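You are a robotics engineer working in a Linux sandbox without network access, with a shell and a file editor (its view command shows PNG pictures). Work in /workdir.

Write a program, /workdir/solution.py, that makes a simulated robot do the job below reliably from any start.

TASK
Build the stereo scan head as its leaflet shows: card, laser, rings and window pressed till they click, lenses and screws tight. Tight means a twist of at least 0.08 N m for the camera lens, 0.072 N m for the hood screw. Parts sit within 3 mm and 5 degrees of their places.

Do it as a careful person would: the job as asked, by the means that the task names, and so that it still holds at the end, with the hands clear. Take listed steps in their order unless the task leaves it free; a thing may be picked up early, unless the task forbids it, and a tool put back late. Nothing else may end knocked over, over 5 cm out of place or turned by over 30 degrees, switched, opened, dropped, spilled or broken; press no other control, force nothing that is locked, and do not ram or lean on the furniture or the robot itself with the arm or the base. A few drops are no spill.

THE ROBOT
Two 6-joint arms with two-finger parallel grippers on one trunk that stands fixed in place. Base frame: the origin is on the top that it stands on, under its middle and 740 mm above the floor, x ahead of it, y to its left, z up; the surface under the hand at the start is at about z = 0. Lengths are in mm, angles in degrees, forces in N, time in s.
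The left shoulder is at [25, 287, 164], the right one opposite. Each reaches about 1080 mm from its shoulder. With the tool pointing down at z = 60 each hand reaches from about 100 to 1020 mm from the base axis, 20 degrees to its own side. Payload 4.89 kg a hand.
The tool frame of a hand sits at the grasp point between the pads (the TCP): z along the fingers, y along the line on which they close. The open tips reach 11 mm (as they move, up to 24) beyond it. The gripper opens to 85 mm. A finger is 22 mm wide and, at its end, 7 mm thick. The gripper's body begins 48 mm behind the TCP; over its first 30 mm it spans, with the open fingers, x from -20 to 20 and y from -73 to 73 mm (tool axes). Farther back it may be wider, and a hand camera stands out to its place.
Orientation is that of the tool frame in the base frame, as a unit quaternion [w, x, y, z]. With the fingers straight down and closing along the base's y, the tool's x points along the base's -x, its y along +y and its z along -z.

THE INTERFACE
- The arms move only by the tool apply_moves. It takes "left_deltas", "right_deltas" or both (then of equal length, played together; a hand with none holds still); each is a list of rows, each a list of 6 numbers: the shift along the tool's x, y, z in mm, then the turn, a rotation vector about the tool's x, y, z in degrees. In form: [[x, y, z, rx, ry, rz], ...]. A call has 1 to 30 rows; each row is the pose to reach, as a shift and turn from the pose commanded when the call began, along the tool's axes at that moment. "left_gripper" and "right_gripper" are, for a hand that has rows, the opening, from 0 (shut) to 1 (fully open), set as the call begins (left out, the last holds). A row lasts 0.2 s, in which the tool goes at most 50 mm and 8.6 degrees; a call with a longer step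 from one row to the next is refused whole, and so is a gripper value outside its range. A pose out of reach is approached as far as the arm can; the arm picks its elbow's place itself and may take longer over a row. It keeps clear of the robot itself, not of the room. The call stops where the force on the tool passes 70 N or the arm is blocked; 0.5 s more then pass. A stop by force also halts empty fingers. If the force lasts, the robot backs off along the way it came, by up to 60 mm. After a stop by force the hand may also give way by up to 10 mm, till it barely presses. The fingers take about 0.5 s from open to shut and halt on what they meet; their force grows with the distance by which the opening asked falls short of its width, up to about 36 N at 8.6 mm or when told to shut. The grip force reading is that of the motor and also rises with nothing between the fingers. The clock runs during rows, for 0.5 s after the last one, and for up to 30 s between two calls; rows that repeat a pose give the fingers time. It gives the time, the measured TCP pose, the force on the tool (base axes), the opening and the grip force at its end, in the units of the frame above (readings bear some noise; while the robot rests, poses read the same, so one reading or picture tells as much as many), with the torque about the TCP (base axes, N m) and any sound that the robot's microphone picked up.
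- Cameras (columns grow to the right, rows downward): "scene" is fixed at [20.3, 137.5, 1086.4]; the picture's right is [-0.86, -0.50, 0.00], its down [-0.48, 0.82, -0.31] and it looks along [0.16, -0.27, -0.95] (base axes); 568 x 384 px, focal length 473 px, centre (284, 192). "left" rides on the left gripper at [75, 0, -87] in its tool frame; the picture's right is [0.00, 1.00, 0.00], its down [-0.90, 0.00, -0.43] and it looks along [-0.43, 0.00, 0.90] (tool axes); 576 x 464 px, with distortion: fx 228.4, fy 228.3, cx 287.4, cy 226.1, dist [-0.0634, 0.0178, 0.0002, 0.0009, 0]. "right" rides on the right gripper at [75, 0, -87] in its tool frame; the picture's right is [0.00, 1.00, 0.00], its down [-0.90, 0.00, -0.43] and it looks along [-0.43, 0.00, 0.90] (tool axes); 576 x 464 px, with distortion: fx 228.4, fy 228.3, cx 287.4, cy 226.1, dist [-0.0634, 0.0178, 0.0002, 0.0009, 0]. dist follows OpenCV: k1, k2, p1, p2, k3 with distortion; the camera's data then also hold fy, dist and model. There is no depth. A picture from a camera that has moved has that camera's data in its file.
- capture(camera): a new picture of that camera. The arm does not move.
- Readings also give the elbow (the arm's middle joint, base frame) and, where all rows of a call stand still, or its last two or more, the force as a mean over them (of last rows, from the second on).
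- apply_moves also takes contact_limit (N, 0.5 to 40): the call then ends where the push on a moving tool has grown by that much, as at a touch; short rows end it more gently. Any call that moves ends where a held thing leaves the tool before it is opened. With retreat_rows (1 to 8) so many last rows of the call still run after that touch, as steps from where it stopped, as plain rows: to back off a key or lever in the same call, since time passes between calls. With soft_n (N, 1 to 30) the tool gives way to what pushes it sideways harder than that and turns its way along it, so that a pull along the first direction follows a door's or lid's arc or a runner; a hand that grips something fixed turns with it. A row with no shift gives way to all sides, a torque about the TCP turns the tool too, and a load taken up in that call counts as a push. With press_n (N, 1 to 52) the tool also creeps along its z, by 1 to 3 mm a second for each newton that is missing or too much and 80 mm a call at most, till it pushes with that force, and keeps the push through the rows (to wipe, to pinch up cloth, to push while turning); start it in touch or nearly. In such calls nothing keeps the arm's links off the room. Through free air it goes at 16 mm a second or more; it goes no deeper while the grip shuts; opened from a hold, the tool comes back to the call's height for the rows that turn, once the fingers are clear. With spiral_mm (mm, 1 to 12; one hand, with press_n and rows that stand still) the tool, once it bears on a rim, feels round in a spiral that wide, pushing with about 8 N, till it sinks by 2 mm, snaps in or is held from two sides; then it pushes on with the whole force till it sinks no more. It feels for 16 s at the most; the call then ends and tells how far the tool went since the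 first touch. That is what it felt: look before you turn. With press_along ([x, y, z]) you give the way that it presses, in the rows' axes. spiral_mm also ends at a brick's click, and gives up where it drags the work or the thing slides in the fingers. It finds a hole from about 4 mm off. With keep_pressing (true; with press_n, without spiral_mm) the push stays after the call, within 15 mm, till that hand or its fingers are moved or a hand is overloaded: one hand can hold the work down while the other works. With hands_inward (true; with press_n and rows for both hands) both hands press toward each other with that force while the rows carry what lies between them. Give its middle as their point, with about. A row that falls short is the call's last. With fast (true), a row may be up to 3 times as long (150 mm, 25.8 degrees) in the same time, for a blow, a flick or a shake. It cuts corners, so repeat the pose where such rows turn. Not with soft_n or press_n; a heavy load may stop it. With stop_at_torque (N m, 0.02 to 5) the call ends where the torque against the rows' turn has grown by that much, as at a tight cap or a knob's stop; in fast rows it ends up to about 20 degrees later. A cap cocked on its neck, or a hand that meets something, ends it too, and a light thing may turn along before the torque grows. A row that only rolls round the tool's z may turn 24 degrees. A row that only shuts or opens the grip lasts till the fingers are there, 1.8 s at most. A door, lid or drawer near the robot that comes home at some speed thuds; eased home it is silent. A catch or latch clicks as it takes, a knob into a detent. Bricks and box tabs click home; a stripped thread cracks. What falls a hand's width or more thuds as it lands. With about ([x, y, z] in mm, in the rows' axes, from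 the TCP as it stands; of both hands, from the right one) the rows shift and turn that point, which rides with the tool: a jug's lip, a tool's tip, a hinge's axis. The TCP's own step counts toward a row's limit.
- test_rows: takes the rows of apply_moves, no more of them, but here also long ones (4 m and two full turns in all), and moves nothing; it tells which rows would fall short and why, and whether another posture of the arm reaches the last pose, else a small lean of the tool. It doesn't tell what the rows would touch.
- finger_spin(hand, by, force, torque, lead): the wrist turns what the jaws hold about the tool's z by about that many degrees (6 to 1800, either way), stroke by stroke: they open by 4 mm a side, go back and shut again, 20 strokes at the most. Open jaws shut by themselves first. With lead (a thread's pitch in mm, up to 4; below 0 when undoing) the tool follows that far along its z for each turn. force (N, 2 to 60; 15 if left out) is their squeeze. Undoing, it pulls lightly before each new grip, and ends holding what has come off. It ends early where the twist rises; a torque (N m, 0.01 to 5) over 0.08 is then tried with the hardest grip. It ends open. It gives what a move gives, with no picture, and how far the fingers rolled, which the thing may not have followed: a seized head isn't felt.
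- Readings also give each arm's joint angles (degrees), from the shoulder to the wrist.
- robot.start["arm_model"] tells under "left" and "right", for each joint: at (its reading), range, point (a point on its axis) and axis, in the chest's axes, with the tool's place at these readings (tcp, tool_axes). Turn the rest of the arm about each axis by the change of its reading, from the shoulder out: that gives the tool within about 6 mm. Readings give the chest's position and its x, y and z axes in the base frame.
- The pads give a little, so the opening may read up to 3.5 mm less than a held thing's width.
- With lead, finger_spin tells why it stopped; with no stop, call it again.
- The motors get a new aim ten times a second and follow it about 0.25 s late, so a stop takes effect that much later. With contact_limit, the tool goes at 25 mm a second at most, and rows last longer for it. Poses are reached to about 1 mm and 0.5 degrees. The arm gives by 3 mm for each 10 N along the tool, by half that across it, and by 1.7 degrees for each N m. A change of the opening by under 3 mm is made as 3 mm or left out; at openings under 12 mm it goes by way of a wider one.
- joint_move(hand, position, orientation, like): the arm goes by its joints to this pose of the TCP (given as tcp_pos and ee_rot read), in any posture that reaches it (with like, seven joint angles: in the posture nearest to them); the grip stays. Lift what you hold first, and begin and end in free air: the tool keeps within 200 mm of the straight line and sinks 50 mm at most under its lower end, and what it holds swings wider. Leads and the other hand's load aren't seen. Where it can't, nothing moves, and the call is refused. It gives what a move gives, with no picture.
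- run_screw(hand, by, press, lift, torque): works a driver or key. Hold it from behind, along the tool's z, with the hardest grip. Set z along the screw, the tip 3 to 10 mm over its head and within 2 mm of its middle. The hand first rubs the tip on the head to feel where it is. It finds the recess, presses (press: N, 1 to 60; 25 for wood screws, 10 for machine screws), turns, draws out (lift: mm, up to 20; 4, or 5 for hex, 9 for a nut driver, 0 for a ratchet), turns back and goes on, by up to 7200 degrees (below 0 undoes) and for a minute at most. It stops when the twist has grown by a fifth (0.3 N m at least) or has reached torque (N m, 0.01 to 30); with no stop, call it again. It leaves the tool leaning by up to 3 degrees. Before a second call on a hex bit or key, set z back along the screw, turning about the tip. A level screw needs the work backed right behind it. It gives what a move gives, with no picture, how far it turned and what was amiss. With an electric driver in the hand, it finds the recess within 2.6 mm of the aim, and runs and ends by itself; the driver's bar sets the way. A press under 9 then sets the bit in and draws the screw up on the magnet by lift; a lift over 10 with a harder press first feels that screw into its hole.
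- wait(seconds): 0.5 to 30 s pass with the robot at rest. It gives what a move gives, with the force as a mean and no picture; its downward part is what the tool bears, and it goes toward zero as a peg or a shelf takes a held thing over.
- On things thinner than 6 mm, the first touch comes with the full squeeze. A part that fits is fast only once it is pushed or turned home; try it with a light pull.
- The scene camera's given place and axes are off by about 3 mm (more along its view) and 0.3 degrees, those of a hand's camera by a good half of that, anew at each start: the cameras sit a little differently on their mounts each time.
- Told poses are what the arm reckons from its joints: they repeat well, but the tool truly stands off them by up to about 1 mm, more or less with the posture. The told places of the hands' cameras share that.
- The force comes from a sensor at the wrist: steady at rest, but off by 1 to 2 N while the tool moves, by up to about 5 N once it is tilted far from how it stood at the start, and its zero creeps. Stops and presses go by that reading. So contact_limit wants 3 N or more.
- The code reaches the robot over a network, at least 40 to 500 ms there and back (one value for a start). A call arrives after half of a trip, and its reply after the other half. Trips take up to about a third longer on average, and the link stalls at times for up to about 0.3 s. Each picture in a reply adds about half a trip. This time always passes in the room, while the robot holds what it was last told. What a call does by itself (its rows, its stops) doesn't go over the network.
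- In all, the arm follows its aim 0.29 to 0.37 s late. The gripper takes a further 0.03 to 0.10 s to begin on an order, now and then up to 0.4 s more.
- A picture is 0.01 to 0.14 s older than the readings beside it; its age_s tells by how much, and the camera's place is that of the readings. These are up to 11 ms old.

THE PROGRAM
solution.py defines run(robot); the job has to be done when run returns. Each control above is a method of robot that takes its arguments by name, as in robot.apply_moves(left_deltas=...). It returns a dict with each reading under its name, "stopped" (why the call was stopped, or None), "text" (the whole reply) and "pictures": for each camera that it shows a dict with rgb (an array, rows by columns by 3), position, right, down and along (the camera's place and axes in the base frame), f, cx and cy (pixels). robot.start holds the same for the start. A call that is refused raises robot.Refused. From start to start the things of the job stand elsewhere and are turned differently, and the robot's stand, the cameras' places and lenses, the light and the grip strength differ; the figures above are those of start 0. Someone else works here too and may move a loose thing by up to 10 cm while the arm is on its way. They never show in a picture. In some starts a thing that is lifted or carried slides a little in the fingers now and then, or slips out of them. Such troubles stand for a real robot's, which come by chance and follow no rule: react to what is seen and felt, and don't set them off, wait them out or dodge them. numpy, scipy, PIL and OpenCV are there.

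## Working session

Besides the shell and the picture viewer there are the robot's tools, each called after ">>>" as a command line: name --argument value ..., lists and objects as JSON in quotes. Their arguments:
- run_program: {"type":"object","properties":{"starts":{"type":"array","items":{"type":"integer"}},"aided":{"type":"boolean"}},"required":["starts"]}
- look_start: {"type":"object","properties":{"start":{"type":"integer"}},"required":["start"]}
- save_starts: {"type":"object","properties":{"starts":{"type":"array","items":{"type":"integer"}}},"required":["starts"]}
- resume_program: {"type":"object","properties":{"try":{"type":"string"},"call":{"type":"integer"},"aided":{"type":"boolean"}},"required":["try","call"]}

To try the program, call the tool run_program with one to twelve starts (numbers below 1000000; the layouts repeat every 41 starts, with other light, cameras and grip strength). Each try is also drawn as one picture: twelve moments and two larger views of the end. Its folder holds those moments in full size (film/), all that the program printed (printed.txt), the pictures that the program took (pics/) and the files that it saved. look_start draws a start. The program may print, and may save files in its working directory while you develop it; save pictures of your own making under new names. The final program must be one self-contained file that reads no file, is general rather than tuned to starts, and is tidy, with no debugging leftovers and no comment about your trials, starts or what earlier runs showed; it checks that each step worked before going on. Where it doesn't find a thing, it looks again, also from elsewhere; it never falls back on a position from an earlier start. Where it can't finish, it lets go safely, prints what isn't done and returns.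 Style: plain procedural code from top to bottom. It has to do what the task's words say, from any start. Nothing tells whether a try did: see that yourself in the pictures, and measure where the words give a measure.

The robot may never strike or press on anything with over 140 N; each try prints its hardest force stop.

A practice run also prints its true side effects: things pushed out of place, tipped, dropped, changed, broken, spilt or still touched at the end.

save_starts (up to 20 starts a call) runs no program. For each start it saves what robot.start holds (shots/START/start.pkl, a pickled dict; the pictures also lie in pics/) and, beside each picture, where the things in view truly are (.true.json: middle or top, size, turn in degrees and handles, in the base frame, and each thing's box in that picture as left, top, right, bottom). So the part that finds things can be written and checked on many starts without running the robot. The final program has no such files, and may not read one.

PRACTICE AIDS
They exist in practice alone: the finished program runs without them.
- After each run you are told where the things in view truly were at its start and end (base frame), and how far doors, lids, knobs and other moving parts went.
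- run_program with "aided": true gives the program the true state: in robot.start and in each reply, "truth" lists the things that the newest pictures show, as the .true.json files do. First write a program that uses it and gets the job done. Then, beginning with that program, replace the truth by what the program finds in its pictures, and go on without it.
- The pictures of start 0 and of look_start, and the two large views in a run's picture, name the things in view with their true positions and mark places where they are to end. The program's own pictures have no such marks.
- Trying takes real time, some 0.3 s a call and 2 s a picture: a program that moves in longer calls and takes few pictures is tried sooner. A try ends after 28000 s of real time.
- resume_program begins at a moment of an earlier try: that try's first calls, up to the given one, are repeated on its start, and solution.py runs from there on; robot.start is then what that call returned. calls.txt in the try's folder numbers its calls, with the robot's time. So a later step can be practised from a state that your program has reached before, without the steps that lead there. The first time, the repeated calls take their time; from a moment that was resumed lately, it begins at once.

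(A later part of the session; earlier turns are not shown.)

```bash
cd /workdir; wc -l src/*.py; ls dev; ls runs | tail -15; diff -r /tmp/src_042 src | head -300
```

```text
     1 src/a0_note.py
   164 src/a_geometry.py
   177 src/b_parts.py
   182 src/c_vision.py
   348 src/d_motion.py
   367 src/e_finding.py
    58 src/f_clutter.py
   272 src/g_survey.py
   237 src/h_grips.py
   202 src/i_handling.py
   230 src/j_fitting.py
   120 src/k_job.py
  2358 total
au.py
base0.py
build
ck.py
dbg.py
dr.py
drive.py
dv.py
e1.py
e2.py
e3.py
ed.py
f.sh
full.py
he.py
header.txt
hv.py
lg
lib.py
m1.py
m10.pkl
m2.py
m3.py
m4.py
m8.pkl
m8b.pkl
mk
off.py
p1.py
p2.py
p3.py
rep
show.py
sim.py
sl.py
sm
stock.py
survey0.py
sv.py
t.py
t1.py
t10.py
t11.py
t2.py
t3.py
t4.py
t5.py
t6.py
t7.py
t8.py
t9.py
ts.py
vw.py
wu.py
x1.py
x2.py
x3.py
x4.py
x5.py
x6.py
041_start2
041_start4
041_start8
042_start101
042_start41
042_start42
042_start43
042_start45
042_start46
042_start47
042_start48
042_start50
042_start51
042_start54
042_start98
diff -r /tmp/src_042/b_parts.py src/b_parts.py
108c108
<         "key": ("steel", 3.5, 6), "body": "steel", "count": 2, "period": 0},
---
>         "key": ("steel", 3.5, 6), "body": "steel", "count": 2, "period": 0, "on bare bench": 0.8},
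110,111c110,111
<         "solids": [drum(16, 0, 5.5, "metal", edged=False), drum(23.5, 5.5, 21.4, "dark"),
<                    drum(25.4, 21.4, 23.6, "metal", edged=False), drum(27.2, 23.6, 41, "dark")],
---
>         "solids": [drum(16, 0, 5.5, "metal", edged=False), drum(23.5, 5.5, 23.6, "dark"),
>                    drum(25.4, 19.3, 21.6, "metal"), drum(27.2, 23.6, 41, "dark")],
diff -r /tmp/src_042/c_vision.py src/c_vision.py
171c171
<     """The picture's pixels that neither the hand nor its load covers (1, else 0)."""
---
>     """The picture's pixels that neither the hand, its load nor the arms cover (1, else 0)."""
175c175,179
<         seen = in_view(shot, carry(camera(shot), 400 * rays(shot, pixels)), border=0)
---
>         eye, ways = camera(shot)[:3, 3], unit(rays(shot, pixels)) @ camera(shot)[:3, :3].T
>         seen = in_view(shot, eye + 400 * ways, border=0)
>         for centres, radii in shot["arms"]:
>             links, radii = centres[0][radii > 45] - eye, radii[radii > 45] - 4
>             seen &= (np.maximum(ways @ links.T, 0) ** 2 < (links ** 2).sum(1) - radii ** 2).all(1)
diff -r /tmp/src_042/d_motion.py src/d_motion.py
24a25,28
> def loose(kind):
>     return [thing for thing in things if thing["kind"] == kind and thing["state"] == "loose"]
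> 
> 
diff -r /tmp/src_042/e_finding.py src/e_finding.py
23c23,24
<         steel = ramp(coolness - np.maximum(around, -0.04), 0.025, 0.09) * ramp(light, 0.15, 0.3)
---
>         washed_out = 1 + 0.5 * ramp(light, 0.6, 0.85)
>         steel = ramp(washed_out * (coolness - np.maximum(around, -0.04)), 0.025, 0.09) * ramp(light, 0.15, 0.3)
68c69
<                 mine = np.flatnonzero(sides == side)[:24]
---
>                 mine = np.flatnonzero((sides == side) & (depth(skin + 3.5 * normals) > 3))[:24]
79c80
<     need show round it.
---
>     need show round it; close to the screens, where shadows are deep, its halo does not count at all.
86c87
<     found, seen = 0.0, 0.0
---
>     found, seen, apart = 0.0, 0.0, ramp(distance_from(screens, points), 15, 40)
93c94
<             weight *= halo | in_view(shot, points.reshape(-1, 3), screens).reshape(weight.shape)
---
>             weight *= np.where(halo, apart, in_view(shot, points.reshape(-1, 3), screens).reshape(weight.shape))
99c100
<             fits[:, halo] = (1 - fits[:, halo]) * (0.5 + 0.5 * bare)
---
>             fits[:, halo] = (1 - fits[:, halo]) * (1 - model.get("on bare bench", 0.5) * (1 - bare))
287,288c288
<     free = [distance_to(solid, carry(inverse(pose), points)) for pose, solids in screens_of(others) for solid in solids]
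<     return (np.min([points[:, 2], *free], 0) - balls[:, 3]).min()
---
>     return (np.minimum(points[:, 2], distance_from(screens_of(others), points)) - balls[:, 3]).min()
325a326,331
> def distance_from(screens, points):
>     """How far each point is from the nearest of these bodies."""
>     free = [distance_to(solid, carry(inverse(pose), points)) for pose, solids in screens for solid in solids]
>     return np.min([np.full(points.shape[:-1], np.inf), *free], 0)
> 
> 
329,330c335
<     return any(distance_to(solid, carry(inverse(pose), column)).min() < 2.5
<                for pose, solids in screens_of(others) for solid in solids)
---
>     return distance_from(screens_of(others), column).min() < 2.5
diff -r /tmp/src_042/f_clutter.py src/f_clutter.py
41,44c41
<     for pose, solids in screens_of(standing()) + [(np.eye(4), TRUNK)]:
<         for solid in solids:
<             points = points[distance_to(solid, carry(inverse(pose), points)) > 14]
<     bench["points"] = points
---
>     points = bench["points"] = points[distance_from(screens_of(standing()) + [(np.eye(4), TRUNK)], points) > 14]
diff -r /tmp/src_042/g_survey.py src/g_survey.py
5c5
< BENCH, MIDDLE = (-40, 660, -560, 360), np.array([320.0, -80.0, 0.0])
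---
> BENCH, MIDDLE = (-60, 660, -560, 360), np.array([320.0, -80.0, 0.0])
61a62,78
> def zone_round(point, reach):
>     """The part of the bench (x0, x1, y0, y1) within that reach of a point."""
>     low, high = np.reshape(BENCH, (2, 2)).T
>     middle = np.clip(point[:2], low, high)
>     return np.c_[np.maximum(middle - reach, low), np.minimum(middle + reach, high)].ravel()
> 
> 
> def mirages_at(thing):
>     """How often such a thing has been seen at this place and then not found there."""
>     middle = core_of(thing).mean(0)
>     return sum(kind == thing["kind"] and np.linalg.norm(middle - spot) < 18 for kind, spot in bench["mirages"])
> 
> 
> def mistrust(thing):
>     bench["mirages"].append((thing["kind"], core_of(thing).mean(0)))
> 
> 
83,84c100
<         sighting["score"] *= 0.87 ** sum(name == kind and np.linalg.norm(spots.mean(0) - spot) < 18
<                                          for name, spot in bench["mirages"])
---
>         sighting["score"] *= 0.87 ** mirages_at(sighting)
137a154
>     bench["mirages"] = [(kind, spot) for kind, spot in bench["mirages"] if loose(kind)]    # else start afresh
172,175c189,191
<     if fitted() and np.linalg.norm(head_pose()[:3, 3] - point) < 200:
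<         track_head(shots)
<     reach = 240 if not near else 130 if len(MODELS[kind]["key"]) > 3 else 70
<     zone = (point[0] - reach, point[0] + reach, point[1] - reach, point[1] + reach)
---
>     if fitted() and np.linalg.norm(head_pose()[:3, 3] - point) < 200 and not track_head(shots):
>         find_head(shots)
>     zone = zone_round(point, 240 if not near else 130 if len(MODELS[kind]["key"]) > 3 else 70)
187c203
<         bench["mirages"].append((kind, point))
---
>         mistrust(thing)
diff -r /tmp/src_042/h_grips.py src/h_grips.py
198,201c198
<     free = clutter_distance(spots + 8 * UP)
<     for pose, solids in screens_of(standing()):
<         for solid in solids:
<             free = np.minimum(free, distance_to(solid, carry(inverse(pose), spots + 8 * UP)))
---
>     free = np.minimum(clutter_distance(spots + 8 * UP), distance_from(screens_of(standing()), spots + 8 * UP))
diff -r /tmp/src_042/i_handling.py src/i_handling.py
6c6,9
<     """Correct a loose thing's pose from a close picture. Tells whether it is there."""
---
>     """Correct a loose thing's pose from a close picture. Tells whether it is there.
> 
>     Where it has been doubted before and then seen again from other sides, a faint likeness is enough.
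>     """
22d24
<             zone = (middle[0] - 45, middle[0] + 45, middle[1] - 45, middle[1] + 45)
24c26
<             found += sightings(kind, [shot], zone, [rest], others)
---
>             found += sightings(kind, [shot], zone_round(middle, 45), [rest], others)
29c31
<         return False
---
>         return found[0]["score"] > 0.27 and mirages_at(thing) > 0
113a116,117
>         if mirages_at(thing):
>             mistrust(thing)
131c135
<         bench["mirages"].append((thing["kind"], core_of(thing).mean(0)))
---
>         mistrust(thing)
158,160c162,163
<             free = [distance_to(solid, carry(inverse(place), points))
<                     for place, solids in screens_of(standing()) for solid in solids]
<             if (np.min([clutter_distance(points), *free], 0) - balls[:, 3]).min() > 10:
---
>             free = np.minimum(clutter_distance(points), distance_from(screens_of(standing()), points))
>             if (free - balls[:, 3]).min() > 10:
diff -r /tmp/src_042/j_fitting.py src/j_fitting.py
48,51c48,51
< def next_spot(tries, rim):
<     """Where the hole most likely is (x, y in the tool's axes), after these tries: spot, landing, height."""
<     spots = np.mgrid[-4:4.1:0.2, -3:3.1:0.2].reshape(2, -1).T
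<     odds = (1 + ((spots / (2.0, 1.5)) ** 2).sum(1)) ** -4.0
---
> def next_spot(tries, rim, slant):
>     """Where the hole most likely is (along and across the pads), after these tries: spot, landing, height."""
>     spots = np.mgrid[-5:5.1:0.2, -3:3.1:0.2].reshape(2, -1).T
>     odds = (1 + ((spots / (2.0 + 1.5 * slant, 1.5)) ** 2).sum(1)) ** -4.0
61a62
>     level = np.array([np.cross(UP, goal[:3, 1]), goal[:3, 1]]) * (1, 1, 0)
63,64c64,65
<         spot = next_spot(tries, rim)
<         target = shift(*-lag) @ goal @ shift(*spot) @ turn(z=(0, 0.4, -0.4)[count % 3] * (count > 5))
---
>         spot = next_spot(tries, rim, abs(goal[2, 0]))
>         target = shift(*spot @ level - lag) @ goal @ turn(z=(0, 0.4, -0.4)[count % 3] * (count > 5))
70c71
<         landing, short = (inverse(goal) @ tool(hand))[:2, 3], tool(hand)[2, 3] - goal[2, 3]
---
>         landing, short = level @ (tool(hand) - goal)[:3, 3], tool(hand)[2, 3] - goal[2, 3]
180a182,183
>         if opening(hand) < 5:
>             raise Trouble("the fingers have slid off the screw")
184c187,190
<     return tight, feel_top(robot, hand, over, top) - level
---
>     excess = feel_top(robot, hand, over, top) - level
>     if excess < -2.8:
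>         raise Trouble("the screw is no longer under the fingers")
>     return tight, excess
209,210c215,218
<     tight, excess = turn_in(robot, hand, over, turning_room(hand, kind, seat)[0], thing)
<     glide(robot, hand, shift(z=STAND_OFF) @ aim[hand])
---
>     try:
>         tight, excess = turn_in(robot, hand, over, turning_room(hand, kind, seat)[0], thing)
>     finally:
>         glide(robot, hand, shift(z=STAND_OFF) @ aim[hand])
diff -r /tmp/src_042/k_job.py src/k_job.py
13,16d12
< def loose(kind):
<     return [thing for thing in things if thing["kind"] == kind and thing["state"] == "loose"]
< 
< 
```

```bash
cd /workdir; cat src/a_geometry.py src/b_parts.py src/c_vision.py
```

```text
import itertools
import re

import cv2
import numpy as np
from scipy import ndimage
from scipy.spatial.transform import Rotation

HANDS = ("left", "right")
OTHER = {"left": "right", "right": "left"}
UP = np.array([0.0, 0.0, 1.0])


class Trouble(Exception):
    """A step did not work out."""


# ---------------------------------------------------------------- frames (4 x 4, mm and degrees)

def frame(position=(0, 0, 0), axes=np.eye(3)):
    result = np.eye(4)
    result[:3, :3] = axes
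    result[:3, 3] = position
    return result


def shift(x=0.0, y=0.0, z=0.0):
    return frame((x, y, z))


def turn(x=0.0, y=0.0, z=0.0):
    return frame(axes=cv2.Rodrigues(np.radians([x, y, z]))[0])


def twist(six):
    return shift(*six[:3]) @ turn(*six[3:])


def untwist(pose):
    return np.r_[pose[:3, 3], Rotation.from_matrix(pose[:3, :3]).as_rotvec(degrees=True)]


def inverse(pose):
    return frame(-pose[:3, :3].T @ pose[:3, 3], pose[:3, :3].T)


def carry(pose, points):
    return np.asarray(points, float) @ pose[:3, :3].T + pose[:3, 3]


def unit(vector):
    return vector / np.maximum(np.linalg.norm(vector, axis=-1, keepdims=True), 1e-9)


def heading(vector):
    return np.degrees(np.arctan2(vector[1], vector[0]))


def angle_between(a, b):
    return np.degrees(np.arccos(np.clip(unit(a) @ unit(b), -1, 1)))


def fingers_down(position, yaw):
    """Tool pose that points straight down; the hand camera looks along the heading yaw."""
    return shift(*position) @ turn(z=yaw) @ turn(y=180)


# ---------------------------------------------------------------- shapes

def block(length, width, z0, z1, colour=None, x=0.0, y=0.0, corner=0.5, edged=True):
    """A box standing on the part's x-y plane; edged tells whether its edges show clearly."""
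    return {"middle": np.array([x, y, (z0 + z1) / 2]), "half": np.array([length, width, z1 - z0]) / 2,
            "corner": corner, "round": False, "colour": colour, "edged": edged}


def drum(diameter, z0, z1, colour=None, x=0.0, y=0.0, edged=True):
    return dict(block(diameter, diameter, z0, z1, colour, x, y, diameter / 2, edged), round=True)


def distance_to(solid, points):
    """Distance of points (in the solid's part frame) from the solid; below zero inside it."""
    offset = np.abs(points - solid["middle"])
    if solid["round"]:
        offset = np.stack([np.hypot(offset[..., 0], offset[..., 1]), offset[..., 2]], -1) - solid["half"][1:]
    else:
        offset = offset - solid["half"]
    return np.linalg.norm(np.maximum(offset, 0), axis=-1) + np.minimum(offset.max(-1), 0)


def ray_span(solid, eye, points, shrink=0.15):
    """Where the rays from eye (0) through points (1) enter and leave the solid."""
    start, way, half = eye - solid["middle"], points - eye, solid["half"] - shrink
    way = np.where(np.abs(way) < 1e-9, 1e-9, way)
    a, b = (-half - start) / way, (half - start) / way
    enter, leave = np.minimum(a, b).max(1), np.maximum(a, b).min(1)
    if solid["round"]:
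        square = (way[:, :2] ** 2).sum(1)
        nearest = -(way[:, :2] @ start[:2]) / square
        depth = nearest ** 2 - (start[:2] @ start[:2] - half[0] ** 2) / square
        root = np.sqrt(np.maximum(depth, 0))
        enter, leave = np.maximum(enter, nearest - root), np.minimum(leave, nearest + root)
    return enter, leave


def perimeter(solid, spacing):
    """Points round the solid's cross-section, with their outward normals."""
    corner = solid["corner"]
    core = solid["half"][:2] - corner
    count = max(int(np.ceil(corner * np.pi / 2 / spacing)), 3) if solid["round"] else 0
    points, normals = [], []
    for quarter, signs in enumerate([(1, 1), (-1, 1), (-1, -1), (1, -1)]):
        for angle in (quarter + (np.arange(count) + 0.5) / max(count, 1)) * np.pi / 2:
            normals.append([np.cos(angle), np.sin(angle)])
            points.append(corner * np.array(normals[-1]))
        if not solid["round"]:
            normal = np.round([np.cos((quarter + 1) * np.pi / 2), np.sin((quarter + 1) * np.pi / 2)])
            first = core * signs + corner * normal
            last = 2 * (first @ normal) * normal - first
            steps = max(int(np.linalg.norm(last - first) / spacing), 1)
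            for share in (np.arange(steps) + 1) / (steps + 1):
                normals.append(normal)
                points.append(first + share * (last - first))
    return np.array(points) + solid["middle"][:2], np.array(normals)


def outline(solid, eye, spacing):
    """Points on the solid's contour as seen from eye, with tangents and outward normals."""
    z0, z1 = solid["middle"][2] - solid["half"][2], solid["middle"][2] + solid["half"][2]
    flat, side = perimeter(solid, spacing)
    side = np.c_[side, np.zeros(len(side))]
    facing = ((eye[:2] - flat) * side[:, :2]).sum(1) > 0
    points, tangents, normals = [], [], []
    for z, cap in ((z0, -UP), (z1, UP)):
        on = facing != ((eye[2] - z) * cap[2] > 0)
        points.append(np.c_[flat[on], np.full(on.sum(), z)])
        tangents.append(np.cross(UP, side[on]))
        normals.append(side[on] + cap)
    core = solid["half"][:2] - solid["corner"]
    pivots = solid["middle"][:2] + core * np.array([(1, 1), (-1, 1), (-1, -1), (1, -1)])
    ways = pivots - eye[:2]
    reach = np.linalg.norm(ways, axis=1)
    if facing.any() and reach.min() > solid["corner"]:
        ahead = unit(solid["middle"][:2] - eye[:2])
        angles = np.arctan2(ahead[0] * ways[:, 1] - ahead[1] * ways[:, 0], ways @ ahead)
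        steps = max(int((z1 - z0) / spacing), 1)
        heights = z0 + (z1 - z0) * (np.arange(steps) + 1) / (steps + 1)
        for sign in (1, -1):
            graze = sign * angles + np.arcsin(solid["corner"] / reach)
            angle = np.arctan2(ahead[1], ahead[0]) + sign * (graze.max() + np.pi / 2)
            normal = np.array([np.cos(angle), np.sin(angle), 0])
            foot = pivots[graze.argmax()] + solid["corner"] * normal[:2]
            points.append(np.c_[np.tile(foot, (steps, 1)), heights])
            tangents.append(np.tile(UP, (steps, 1)))
            normals.append(np.tile(normal, (steps, 1)))
    return np.vstack(points), np.vstack(tangents), np.vstack(normals)


def rim(solid, eye, spacing):
    """The edge of the solid's top face (a pocket's mouth, a print), where it faces the eye."""
    z = solid["middle"][2] + solid["half"][2]
    flat, side = perimeter(solid, spacing)
    points, side = np.c_[flat, np.full(len(flat), z)], np.c_[side, np.zeros(len(side))]
    on = unit(eye - points)[:, 2] * np.sign(solid["half"][2]) > 0.25
    return points[on], np.cross(UP, side[on]), side[on]


# ---------------------------------------------------------------- the gripper

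def tip_reach(opening):
    """How far the finger tips stand beyond the TCP at this opening."""
    return np.sqrt(57.5 ** 2 - (opening / 2 - 5.7) ** 2) - 33.0


def gripper_solids(opening):
    tip, half = tip_reach(opening), opening / 2
    solids = [block(40, 80, -80, -46)]
    for side in (1, -1):
        solids += [block(22, 8, tip - 38, tip, y=side * (half + 4)),
                   block(22, 14, tip - 38, tip - 5, y=side * (half + 7)),
                   block(36, 34 + 0.3 * half, -80, tip - 40, y=side * (0.85 * half + 14))]
    return solids


def gripper_balls(opening):
    """The hand as balls (x, y, z, radius) in its tool frame."""
    tip, half = tip_reach(opening), opening / 2
    knuckle = np.array([58.0, -62 - 0.27 * opening])
    joint = np.array([half + 20, tip - 48])
    balls = [(0, 0, -150, 40), (0, 0, -122, 40), (0, 0, -72, 26), (0, 24, -82, 24), (0, -24, -82, 24),
             (80, 0, -99, 21), (55, 0, -112, 12), (-45, 0, -112, 21), (-45, 0, -94, 21)]
    for side in (1, -1):
        for x in (-7.5, 0, 7.5):
            balls.append((x, side * (half + 3.7), tip - 3.7, 3.7))
        for x, back in itertools.product((-4.5, 4.5), (12, 22, 32)):
            balls.append((x, side * (half + 7.2), tip - back, 7.2))
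        for x in (-8, 8):
            balls += [(x, side * (half + 8), tip - 47, 11), (x, side * (half / 2 + 10), tip / 2 - 58, 11)]
        for share in (0, 0.5, 1):
            y, z = joint + share * (knuckle - joint)
            balls.append((0, side * y, z, 12))
    return np.array(balls, float)


# ---------------------------------------------------------------- the things of the job
# A part's frame has its origin under its middle, and z up as it sits in the finished head.

DECK, LEDGE, HOOD_TOP, BOSS_TOP = 14.0, 6.0, 43.3, 49.2
ROOF = LEDGE + HOOD_TOP
CAMERA_X, SCREW_X, SINK_AT, LASER_AT, SLOT_Y = 68.0, 104.0, (-22.0, -8.0), (20.0, -4.0), 19.3


def lying(height, middle, tilt=90.0, spin=0.0):
    return shift(z=height) @ turn(y=tilt) @ turn(z=spin) @ shift(z=-middle)


def toppled(height):
    return shift(z=height) @ turn(x=180)


# solids: the body; marks: holes and prints on top faces or, upended, on undersides; rests: the ways it may
# lie on the bench, the usual one first; key: a colour blob that gives it away (colour, height, radius), or a
# pair of such blobs (and their distance); count: how many the job has.
MODELS = {
    "chassis": {
        "solids": [block(234, 58, 0, LEDGE, "grey", corner=5), block(224, 50, LEDGE, DECK, "grey", edged=False),
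                   *[drum(10.5, DECK, 46, "yellow", side * SCREW_X) for side in (1, -1)]],
        "marks": [*[block(29.8, 29.8, 0, DECK, "shade", side * CAMERA_X) for side in (1, -1)],
                  block(25.8, 25.8, 0, DECK, "shade", *SINK_AT), drum(20.8, 0, DECK, "shade", *LASER_AT),
                  block(80.8, 2.3, 0, DECK, "shade", 0, SLOT_Y),
                  *[drum(5, 0, 46, "shade", side * SCREW_X) for side in (1, -1)]],
        "rests": [shift()], "key": ("yellow", 34, 5, 2 * SCREW_X), "body": "grey", "count": 1, "views": (6,),
        "by edges": 0.85},
    "hood": {
        "solids": [block(234, 58, 0, HOOD_TOP, "light", corner=2),
                   drum(19.5, HOOD_TOP, BOSS_TOP, None, *LASER_AT, edged=False),
                   *[drum(35, HOOD_TOP, BOSS_TOP, None, side * CAMERA_X, edged=False) for side in (1, -1)]],
        "marks": [*[block(1.9, 24, 0, HOOD_TOP, "shade", -34 + 4.8 * i, -8, 0.1) for i in range(6)],
                  *[drum(5.4, 0, HOOD_TOP, "shade", side * SCREW_X) for side in (1, -1)],
                  *[drum(29.2, 0, BOSS_TOP, "hole", side * CAMERA_X) for side in (1, -1)],
                  drum(14.6, 0, BOSS_TOP, "hole", *LASER_AT),
                  block(229, 53, HOOD_TOP, 0, "shade"), block(229, 53, HOOD_TOP, 0, "metal", edged=False)],
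        "rests": [shift(), *[shift(z=29) @ turn(x=roll) @ shift(z=-HOOD_TOP / 2) for roll in (90, -90)],
                  toppled(BOSS_TOP)],
        "key": ("hole", 46, 11, 2 * CAMERA_X), "body": None, "count": 1, "views": (6,), "patches": 1.25},
    "holder": {
        "solids": [block(110, 90, 0, 16, "slate", corner=7)],
        "marks": [drum(5.4, 0, 16, "shade", side * 28, 22.4) for side in (1, -1)],
        "rests": [shift()], "key": ("slate", 14, 36), "body": "slate", "count": 1, "period": 180},
    "card": {
        "solids": [block(79.5, 1.6, 0, 37.4, "green", corner=0.1), block(25.8, 4, 12.5, 34.5, "metal", 0, -2.8),
                   block(75, 1.8, 1.2, 7.2, "yellow", corner=0.1, edged=False),
                   *[block(13, 1.4, 15.5, 26.5, "shade", side * 28, -1.5, 0.1) for side in (1, -1)]],
        "rests": [shift(z=4), lying(0.8, 18.7, spin=-90), lying(4.8, 18.7, spin=90)],
        "key": ("green", 5, 28), "body": "green", "count": 1, "sure": 0.45, "views": (6, 170)},
    "sink": {
        "solids": [block(25, 25, 0, 34.2, "copper", corner=0.2)],
        "rests": [shift(), lying(12.5, 17), lying(12.5, 17, spin=90), toppled(34.2)],
        "key": ("copper", 14, 12), "body": "copper", "count": 1, "period": 180},
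    "laser": {
        "solids": [drum(19.8, 0, 22, "blue"), drum(20.2, 22, 30, "yellow"), drum(19.8, 30, 38, "blue"),
                   drum(12.2, 38, 41.8, None, edged=False)],
        "rests": [lying(10, 19), shift(), toppled(41.8)],
        "key": ("blue", 10, 13), "body": "blue", "count": 1, "period": 0},
    "module": {
        "solids": [block(28.6, 28.6, 0, 30.5, "red", corner=2), drum(25.3, 30.5, 35.5, "steel")],
        "marks": [drum(17.6, 0, 35.5, "shade")],
        "rests": [shift(), lying(14.3, 15), toppled(35.5)], "key": ("red", 14, 14), "body": "red",
        "count": 2, "period": 90, "shaded below": 5},
    "screw": {
        "solids": [drum(5, 0, 22, "steel"), drum(9, 22, 26, "steel")],
        "rests": [lying(3.6, 15, 83.8), shift(), toppled(26)],
        "key": ("steel", 3.5, 6), "body": "steel", "count": 2, "period": 0, "on bare bench": 0.8},
    "lens": {
        "solids": [drum(16, 0, 5.5, "metal", edged=False), drum(23.5, 5.5, 23.6, "dark"),
                   drum(25.4, 19.3, 21.6, "metal"), drum(27.2, 23.6, 41, "dark")],
        "rests": [lying(13.2, 23, 87), shift(), toppled(41)],
        "key": ("dark", 13, 13), "body": "dark", "count": 2, "period": 0},
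    "ring": {
        "solids": [drum(52, 0, 11.8, "dark")],
        "marks": [drum(35.5, 0, 11.8, "open"), drum(35.5, 11.8, 0, "open")],
        "rests": [shift(), toppled(11.8), lying(26, 5.9)],
        "key": ("dark", 8, 26), "body": "dark", "count": 2, "period": 0},
    "window": {
        "solids": [drum(26, 0, 15.4, "blue")],
        "marks": [drum(18, 0, 15.4, "shade"), drum(21, 15.4, 0, "shade")],
        "rests": [shift(), lying(13, 7.7), toppled(15.4)],
        "key": ("blue", 9, 12), "body": "blue", "count": 1, "period": 0},
    "driver": {
        "solids": [drum(16, 0, 105, edged=False),       # the shaft, with a margin in which no screw is looked for
                   drum(25, 105, 128, "copper"), drum(31, 128, 188, "dark"), drum(31, 188, 200, "copper")],
        "rests": [lying(14.5, 155, 86)], "key": ("copper", 14, 10, 78), "body": "dark", "count": 1},
}


def circle(radius, z):
    angles = np.linspace(0, 2 * np.pi, 30)
    return np.c_[radius * np.cos(angles), radius * np.sin(angles), np.full(30, z)]


# Where the edges alone do not tell a thing's way up: lines on it along which its tone varies (fins, lamps),
# each with the normal of its face, and by how much the tone may vary on a plain face.
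PATTERNS = {"sink": ([*[(np.linspace((-9, y, 34), (9, y, 34), 11), UP) for y in (-5, 5)],
                      *[(np.linspace((-9, 12.5 * side, z), (9, 12.5 * side, z), 11), (0, side, 0))
                        for side in (1, -1) for z in (20, 27)]], 0.1),
            "ring": ([(circle(22, 11.8), UP)], 0.35)}


def middle_of(model):
    """The middle of the thing's main body, on its own z axis."""
    return UP * np.average([solid["middle"][2] for solid in model["solids"]],
                           weights=[solid["half"].prod() for solid in model["solids"]])


def settled(kind, pose):
    """Of the poses in which such a thing can lie on the bare bench, the nearest to this one."""
    model = MODELS[kind]
    rests = [rest @ turn(z=spin) for rest in model["rests"] for spin in range(0, 360, model.get("period", 360) or 5)]
    rest = max(rests, key=lambda rest: rest[2, :3] @ pose[2, :3])
    swing = pose[:3, :3] @ rest[:3, :3].T
    level = turn(z=heading((swing[0, 0] + swing[1, 1], swing[1, 0] - swing[0, 1]))) @ rest
    return shift(*(carry(pose, middle_of(model)) - carry(level, middle_of(model)))[:2]) @ level


def off_rest(thing):
    """By how much a thing is tilted (degrees) and raised (mm) from the nearest way of lying on the bench."""
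    level, middle = settled(thing["kind"], thing["pose"]), middle_of(MODELS[thing["kind"]])
    return np.array([angle_between(level[2, :3], thing["pose"][2, :3]), carry(thing["pose"] - level, middle)[2]])


def balls_of(model):
    """A carried thing as balls (x, y, z, radius) in its own frame."""
    balls = []
    for solid in model["solids"]:
        radius = min(solid["half"].min(), 8.0) if not solid["round"] else min(solid["half"].min(), 14.0)
        room = solid["half"] - radius
        spots = [np.linspace(-r, r, int(np.ceil(2 * r / max(2 * radius, 14))) + 1) for r in room]
        for spot in itertools.product(*spots):
            across = np.hypot(spot[0], spot[1])
            scale = min(1.0, room[0] / across) if solid["round"] and across else 1.0
            balls.append([*(solid["middle"] + np.array(spot) * (scale, scale, 1)), radius])
    return np.array(balls)


# ---------------------------------------------------------------- pictures and model fitting

# How the layers of a picture (red, green, blue, coolness) change from the background to each colour.
DARKER, COOLER = (-0.33, -0.34, -0.33, 0), (0, 0, 0, 3.0)
TINTS = {"dark": DARKER, "shade": DARKER, "hole": DARKER, "metal": np.negative(DARKER), "open": np.negative(DARKER),
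         "steel": COOLER, "light": COOLER, "slate": COOLER, "grey": (-1.3, -0.34, 0.65, 0),
         "red": (1.0, -1.0, 0.0, 0), "copper": (0.8, 0, -0.8, 0),
         "blue": (-1.0, 0.0, 1.0, 0), "green": (-0.6, 1.0, -0.4, 0), "yellow": (0.5, 0.5, -1.0, 0)}
FULL = {"uint8": np.float32(255), "int16": np.float32(4096)}    # pictures are kept as whole numbers; these stand for 1
LOWEST_ROW = 340                                                # below it a hand camera sees little but its gripper
mount = {hand: np.eye(4) for hand in HANDS}                     # where each camera truly is, from its told pose


def develop(picture, hand, tool, opening):
    """A hand camera's picture, scaled so that the bright bench is neutral and about 1.

    Its layers are red, green, blue and coolness: blueness whatever the brightness, which shows no shadows.
    """
    axes = np.array([picture["right"], picture["down"], picture["along"]], float).T
    shot = {"hand": hand, "tool": tool, "opening": opening, "layers": picture["rgb"].astype(np.uint8),
            "told": frame(picture["position"], Rotation.from_matrix(axes).as_matrix()),
            "focal": np.array([picture["f"], picture.get("fy", picture["f"])]),
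            "centre": np.array([picture["cx"], picture["cy"]]), "dist": np.array(picture.get("dist", np.zeros(5)))}
    rgb = shot["layers"] / np.float32(255)
    ground = np.mgrid[0:560:10, -460:300:10, 0:1].reshape(3, -1).T
    pixels = project(shot, ground[in_view(shot, ground)])
    tones = sample(shot["layers"], pixels[None])[0] if len(pixels) > 150 else rgb[:250:4, ::4].reshape(-1, 3)
    white = np.median(tones[tones.sum(1) >= np.percentile(tones.sum(1), 60)], axis=0)
    rgb = cv2.GaussianBlur(rgb / np.maximum(white, 0.13), (0, 0), 0.6)
    coolness = (rgb[..., 2] - rgb[..., :2].mean(2)) / (rgb.mean(2) + 0.1)
    shot["layers"] = np.int16(np.dstack([rgb, coolness]) * FULL["int16"])
    return shot


def camera(shot):
    return shot["told"] @ mount[shot["hand"]]


def project(shot, points, eye=None):
    """Pixels of base-frame points; those behind the camera or far off its view land outside."""
    local = carry(inverse(camera(shot) if eye is None else eye), points)
    x, y = np.moveaxis(local[..., :2] / np.maximum(local[..., 2:], 1e-3), -1, 0)
    k1, k2, p1, p2, k3 = shot["dist"]
    square = np.minimum(x * x + y * y, 4.0)
    radial = 1 + square * (k1 + square * (k2 + square * k3))
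    bent = np.stack([x * radial + 2 * p1 * x * y + p2 * (square + 2 * x * x),
                     y * radial + p1 * (square + 2 * y * y) + 2 * p2 * x * y], -1)
    return np.clip(bent * shot["focal"] + shot["centre"], -1e4, 1e4)


def sample(image, pixels):
    pixels = pixels.astype(np.float32)
    values = cv2.remap(image, pixels[..., 0], pixels[..., 1], cv2.INTER_LINEAR, borderMode=cv2.BORDER_REPLICATE)
    return values / FULL[image.dtype.name]


def in_view(shot, points, screens=(), border=4):
    """Which points are in the picture and not behind the gripper, its load or one of the screens."""
    pixels = project(shot, points)
    height, width = shot["layers"].shape[:2]
    seen = (pixels > border).all(1) & (pixels < (width - border, height - border)).all(1)
    eye = camera(shot)[:3, 3]
    for pose, solids in [(shot["tool"], gripper_solids(shot["opening"])), *shot.get("load", ()), *screens]:
        back = inverse(pose)
        local_eye, local = carry(back, eye), carry(back, points)
        for solid in solids:
            enter, leave = ray_span(solid, local_eye, local, -1.2)
            seen &= ~((enter < leave) & (leave > 0) & (enter < 1.0))
    return seen


def visible_edges(model, pose, shot, screens=(), spacing=2.0):
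    """The model's edge points that this picture should show: points, tangents, normals, colours."""
    eye = carry(inverse(pose), camera(shot)[:3, 3])
    found = []
    for kind, solids in ((outline, model["solids"]), (rim, model.get("marks", ()))):
        for solid in solids:
            if not solid["edged"]:
                continue
            points, tangents, normals = kind(solid, eye, spacing)
            keep = np.ones(len(points), bool)
            for other in model["solids"]:
                if other is not solid and len(points):
                    enter, leave = ray_span(other, eye, points, 0.15 if kind is rim else -0.1)
                    alike = kind is outline and other["colour"] == solid["colour"]
                    keep &= ~((enter < leave) & ((enter < 1) | alike))
            colours = np.tile(TINTS[solid["colour"]], (len(points), 1))
            found.append(np.c_[points, tangents, normals, colours][keep])
    edges = np.vstack(found)
    return edges[in_view(shot, carry(pose, edges[:, :3]), screens)] if len(edges) else edges


def match_edges(shot, pose, edges, reach):
    """For each edge point, the nearby step in its colour: pixel, direction across, strength."""
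    at = project(shot, carry(pose, edges[:, :3]))
    along = unit(project(shot, carry(pose, edges[:, :3] + 0.1 * edges[:, 3:6])) - at)
    across = np.c_[-along[:, 1], along[:, 0]]
    outward = project(shot, carry(pose, edges[:, :3] + 0.1 * edges[:, 6:9])) - at
    across *= np.where((across * outward).sum(1) < 0, -1, 1)[:, None]
    steps = np.arange(-reach - 1.5, reach + 1.51, 0.5)
    line = at[:, None] + steps[:, None] * across[:, None]
    colour = sum(sample(shot["layers"], line + side * along[:, None]) for side in (-1, 0, 1)) / 3
    level = (colour * edges[:, None, 9:]).sum(2)
    drop, steps = level[:, :-4] - level[:, 4:], steps[2:-2]
    peak = (drop[:, 1:-1] >= drop[:, :-2]) & (drop[:, 1:-1] >= drop[:, 2:])
    merit = np.where(peak, drop[:, 1:-1], 0) * np.exp(-0.5 * (steps[1:-1] / reach) ** 2)
    best, rows = merit.argmax(1) + 1, np.arange(len(at))
    before, top, after = drop[rows, best - 1], drop[rows, best], drop[rows, best + 1]
    offset = steps[best] + 0.25 * np.clip((after - before) / np.maximum(2 * top - before - after, 1e-6), -1, 1)
    return at + offset[:, None] * across, across, np.where(merit.max(1) > 0, top, 0), offset


def fit(model, pose, shots, slack, pivot=None, reaches=(6, 4, 2.5, 2), screens=(), calibrate=False):
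    """Move pose till the model's edges lie on those in the pictures.

    slack: how far it may be off, in the axes of pivot (three shifts, three turns). With
    calibrate the camera's place on its mount is refined too. Returns the pose, the share
    of edge points that were found in place, and how many were in view.
    """
    pivot = shift(*pose[:3, 3]) if pivot is None else pivot
    local, hand = inverse(pivot) @ pose, shots[0]["hand"]
    slack = np.r_[slack, 0.4, [2.0, 2.0, 2.0, 0.25, 0.25, 0.25] if calibrate else np.zeros(6)]
    free = np.flatnonzero(slack)
    change = np.r_[np.zeros(7), untwist(mount[hand])]
    share = count = 0
    for reach in reaches:
        pose = pivot @ twist(change[:6]) @ local
        matches = []
        for shot in shots:
            edges = visible_edges(model, pose, shot, screens)
            if len(edges):
                matches.append((shot, edges[:, :3], *match_edges(shot, pose, edges, reach)))
        count = sum(len(match[1]) for match in matches)
        if count < 8:
            return pose, 0.0, count
        strength = np.concatenate([match[4] for match in matches])
        trust = np.clip(strength / 0.12 - 0.15, 0, 1)

        def misfit(values):
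            moved, parts = pivot @ twist(values[:6]) @ local, []
            for shot, points, pixels, across, _, _ in matches:
                eye = shot["told"] @ twist(values[7:]) if calibrate else None
                parts.append(((project(shot, carry(moved, points), eye) - pixels) * across).sum(1))
            return np.concatenate(parts) + values[6]

        error = misfit(change)
        slopes = np.array([misfit(change + 0.01 * np.eye(13)[i]) - error for i in free]).T / 0.01
        step = np.zeros(len(free))
        for scale in (reach / 2, reach / 3, reach / 5, reach / 5):
            weight = trust / (1 + ((error + slopes @ step) / scale) ** 2) ** 2
            normal = slopes.T @ (slopes * weight[:, None]) + np.diag(slack[free] ** -2.0)
            step = -np.linalg.solve(normal, slopes.T @ (weight * error) + change[free] / slack[free] ** 2)
        change[free] += step
        share = float(np.mean(trust * (np.abs(error + slopes @ step) < 1.0)))
        if calibrate:
            mount[hand] = twist(change[7:])
    return pivot @ twist(change[:6]) @ local, share, count


def rays(shot, pixels):
    """Directions (camera axes, z = 1) of these pixels."""
    (fx, fy), (cx, cy) = shot["focal"], shot["centre"]
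    matrix = np.array([[fx, 0, cx], [0, fy, cy], [0, 0, 1]])
    flat = cv2.undistortPoints(np.float32(pixels).reshape(-1, 1, 2), matrix, shot["dist"])[:, 0]
    return np.c_[flat, np.ones(len(flat))]


def unhidden(shot):
    """The picture's pixels that neither the hand, its load nor the arms cover (1, else 0)."""
    if "unhidden" not in shot:
        height, width = LOWEST_ROW, shot["layers"].shape[1]
        pixels = np.mgrid[1.5:height:4, 1.5:width:4][::-1].reshape(2, -1).T
        eye, ways = camera(shot)[:3, 3], unit(rays(shot, pixels)) @ camera(shot)[:3, :3].T
        seen = in_view(shot, eye + 400 * ways, border=0)
        for centres, radii in shot["arms"]:
            links, radii = centres[0][radii > 45] - eye, radii[radii > 45] - 4
            seen &= (np.maximum(ways @ links.T, 0) ** 2 < (links ** 2).sum(1) - radii ** 2).all(1)
        seen = cv2.resize(cv2.erode(np.float32(seen.reshape(height // 4, -1)), np.ones((3, 3))), (width, height))
        shot["unhidden"] = cv2.copyMakeBorder(np.uint8(255 * seen[2:-2, 2:-2]), 2, 2, 2, 2, cv2.BORDER_CONSTANT)
    return shot["unhidden"]
```

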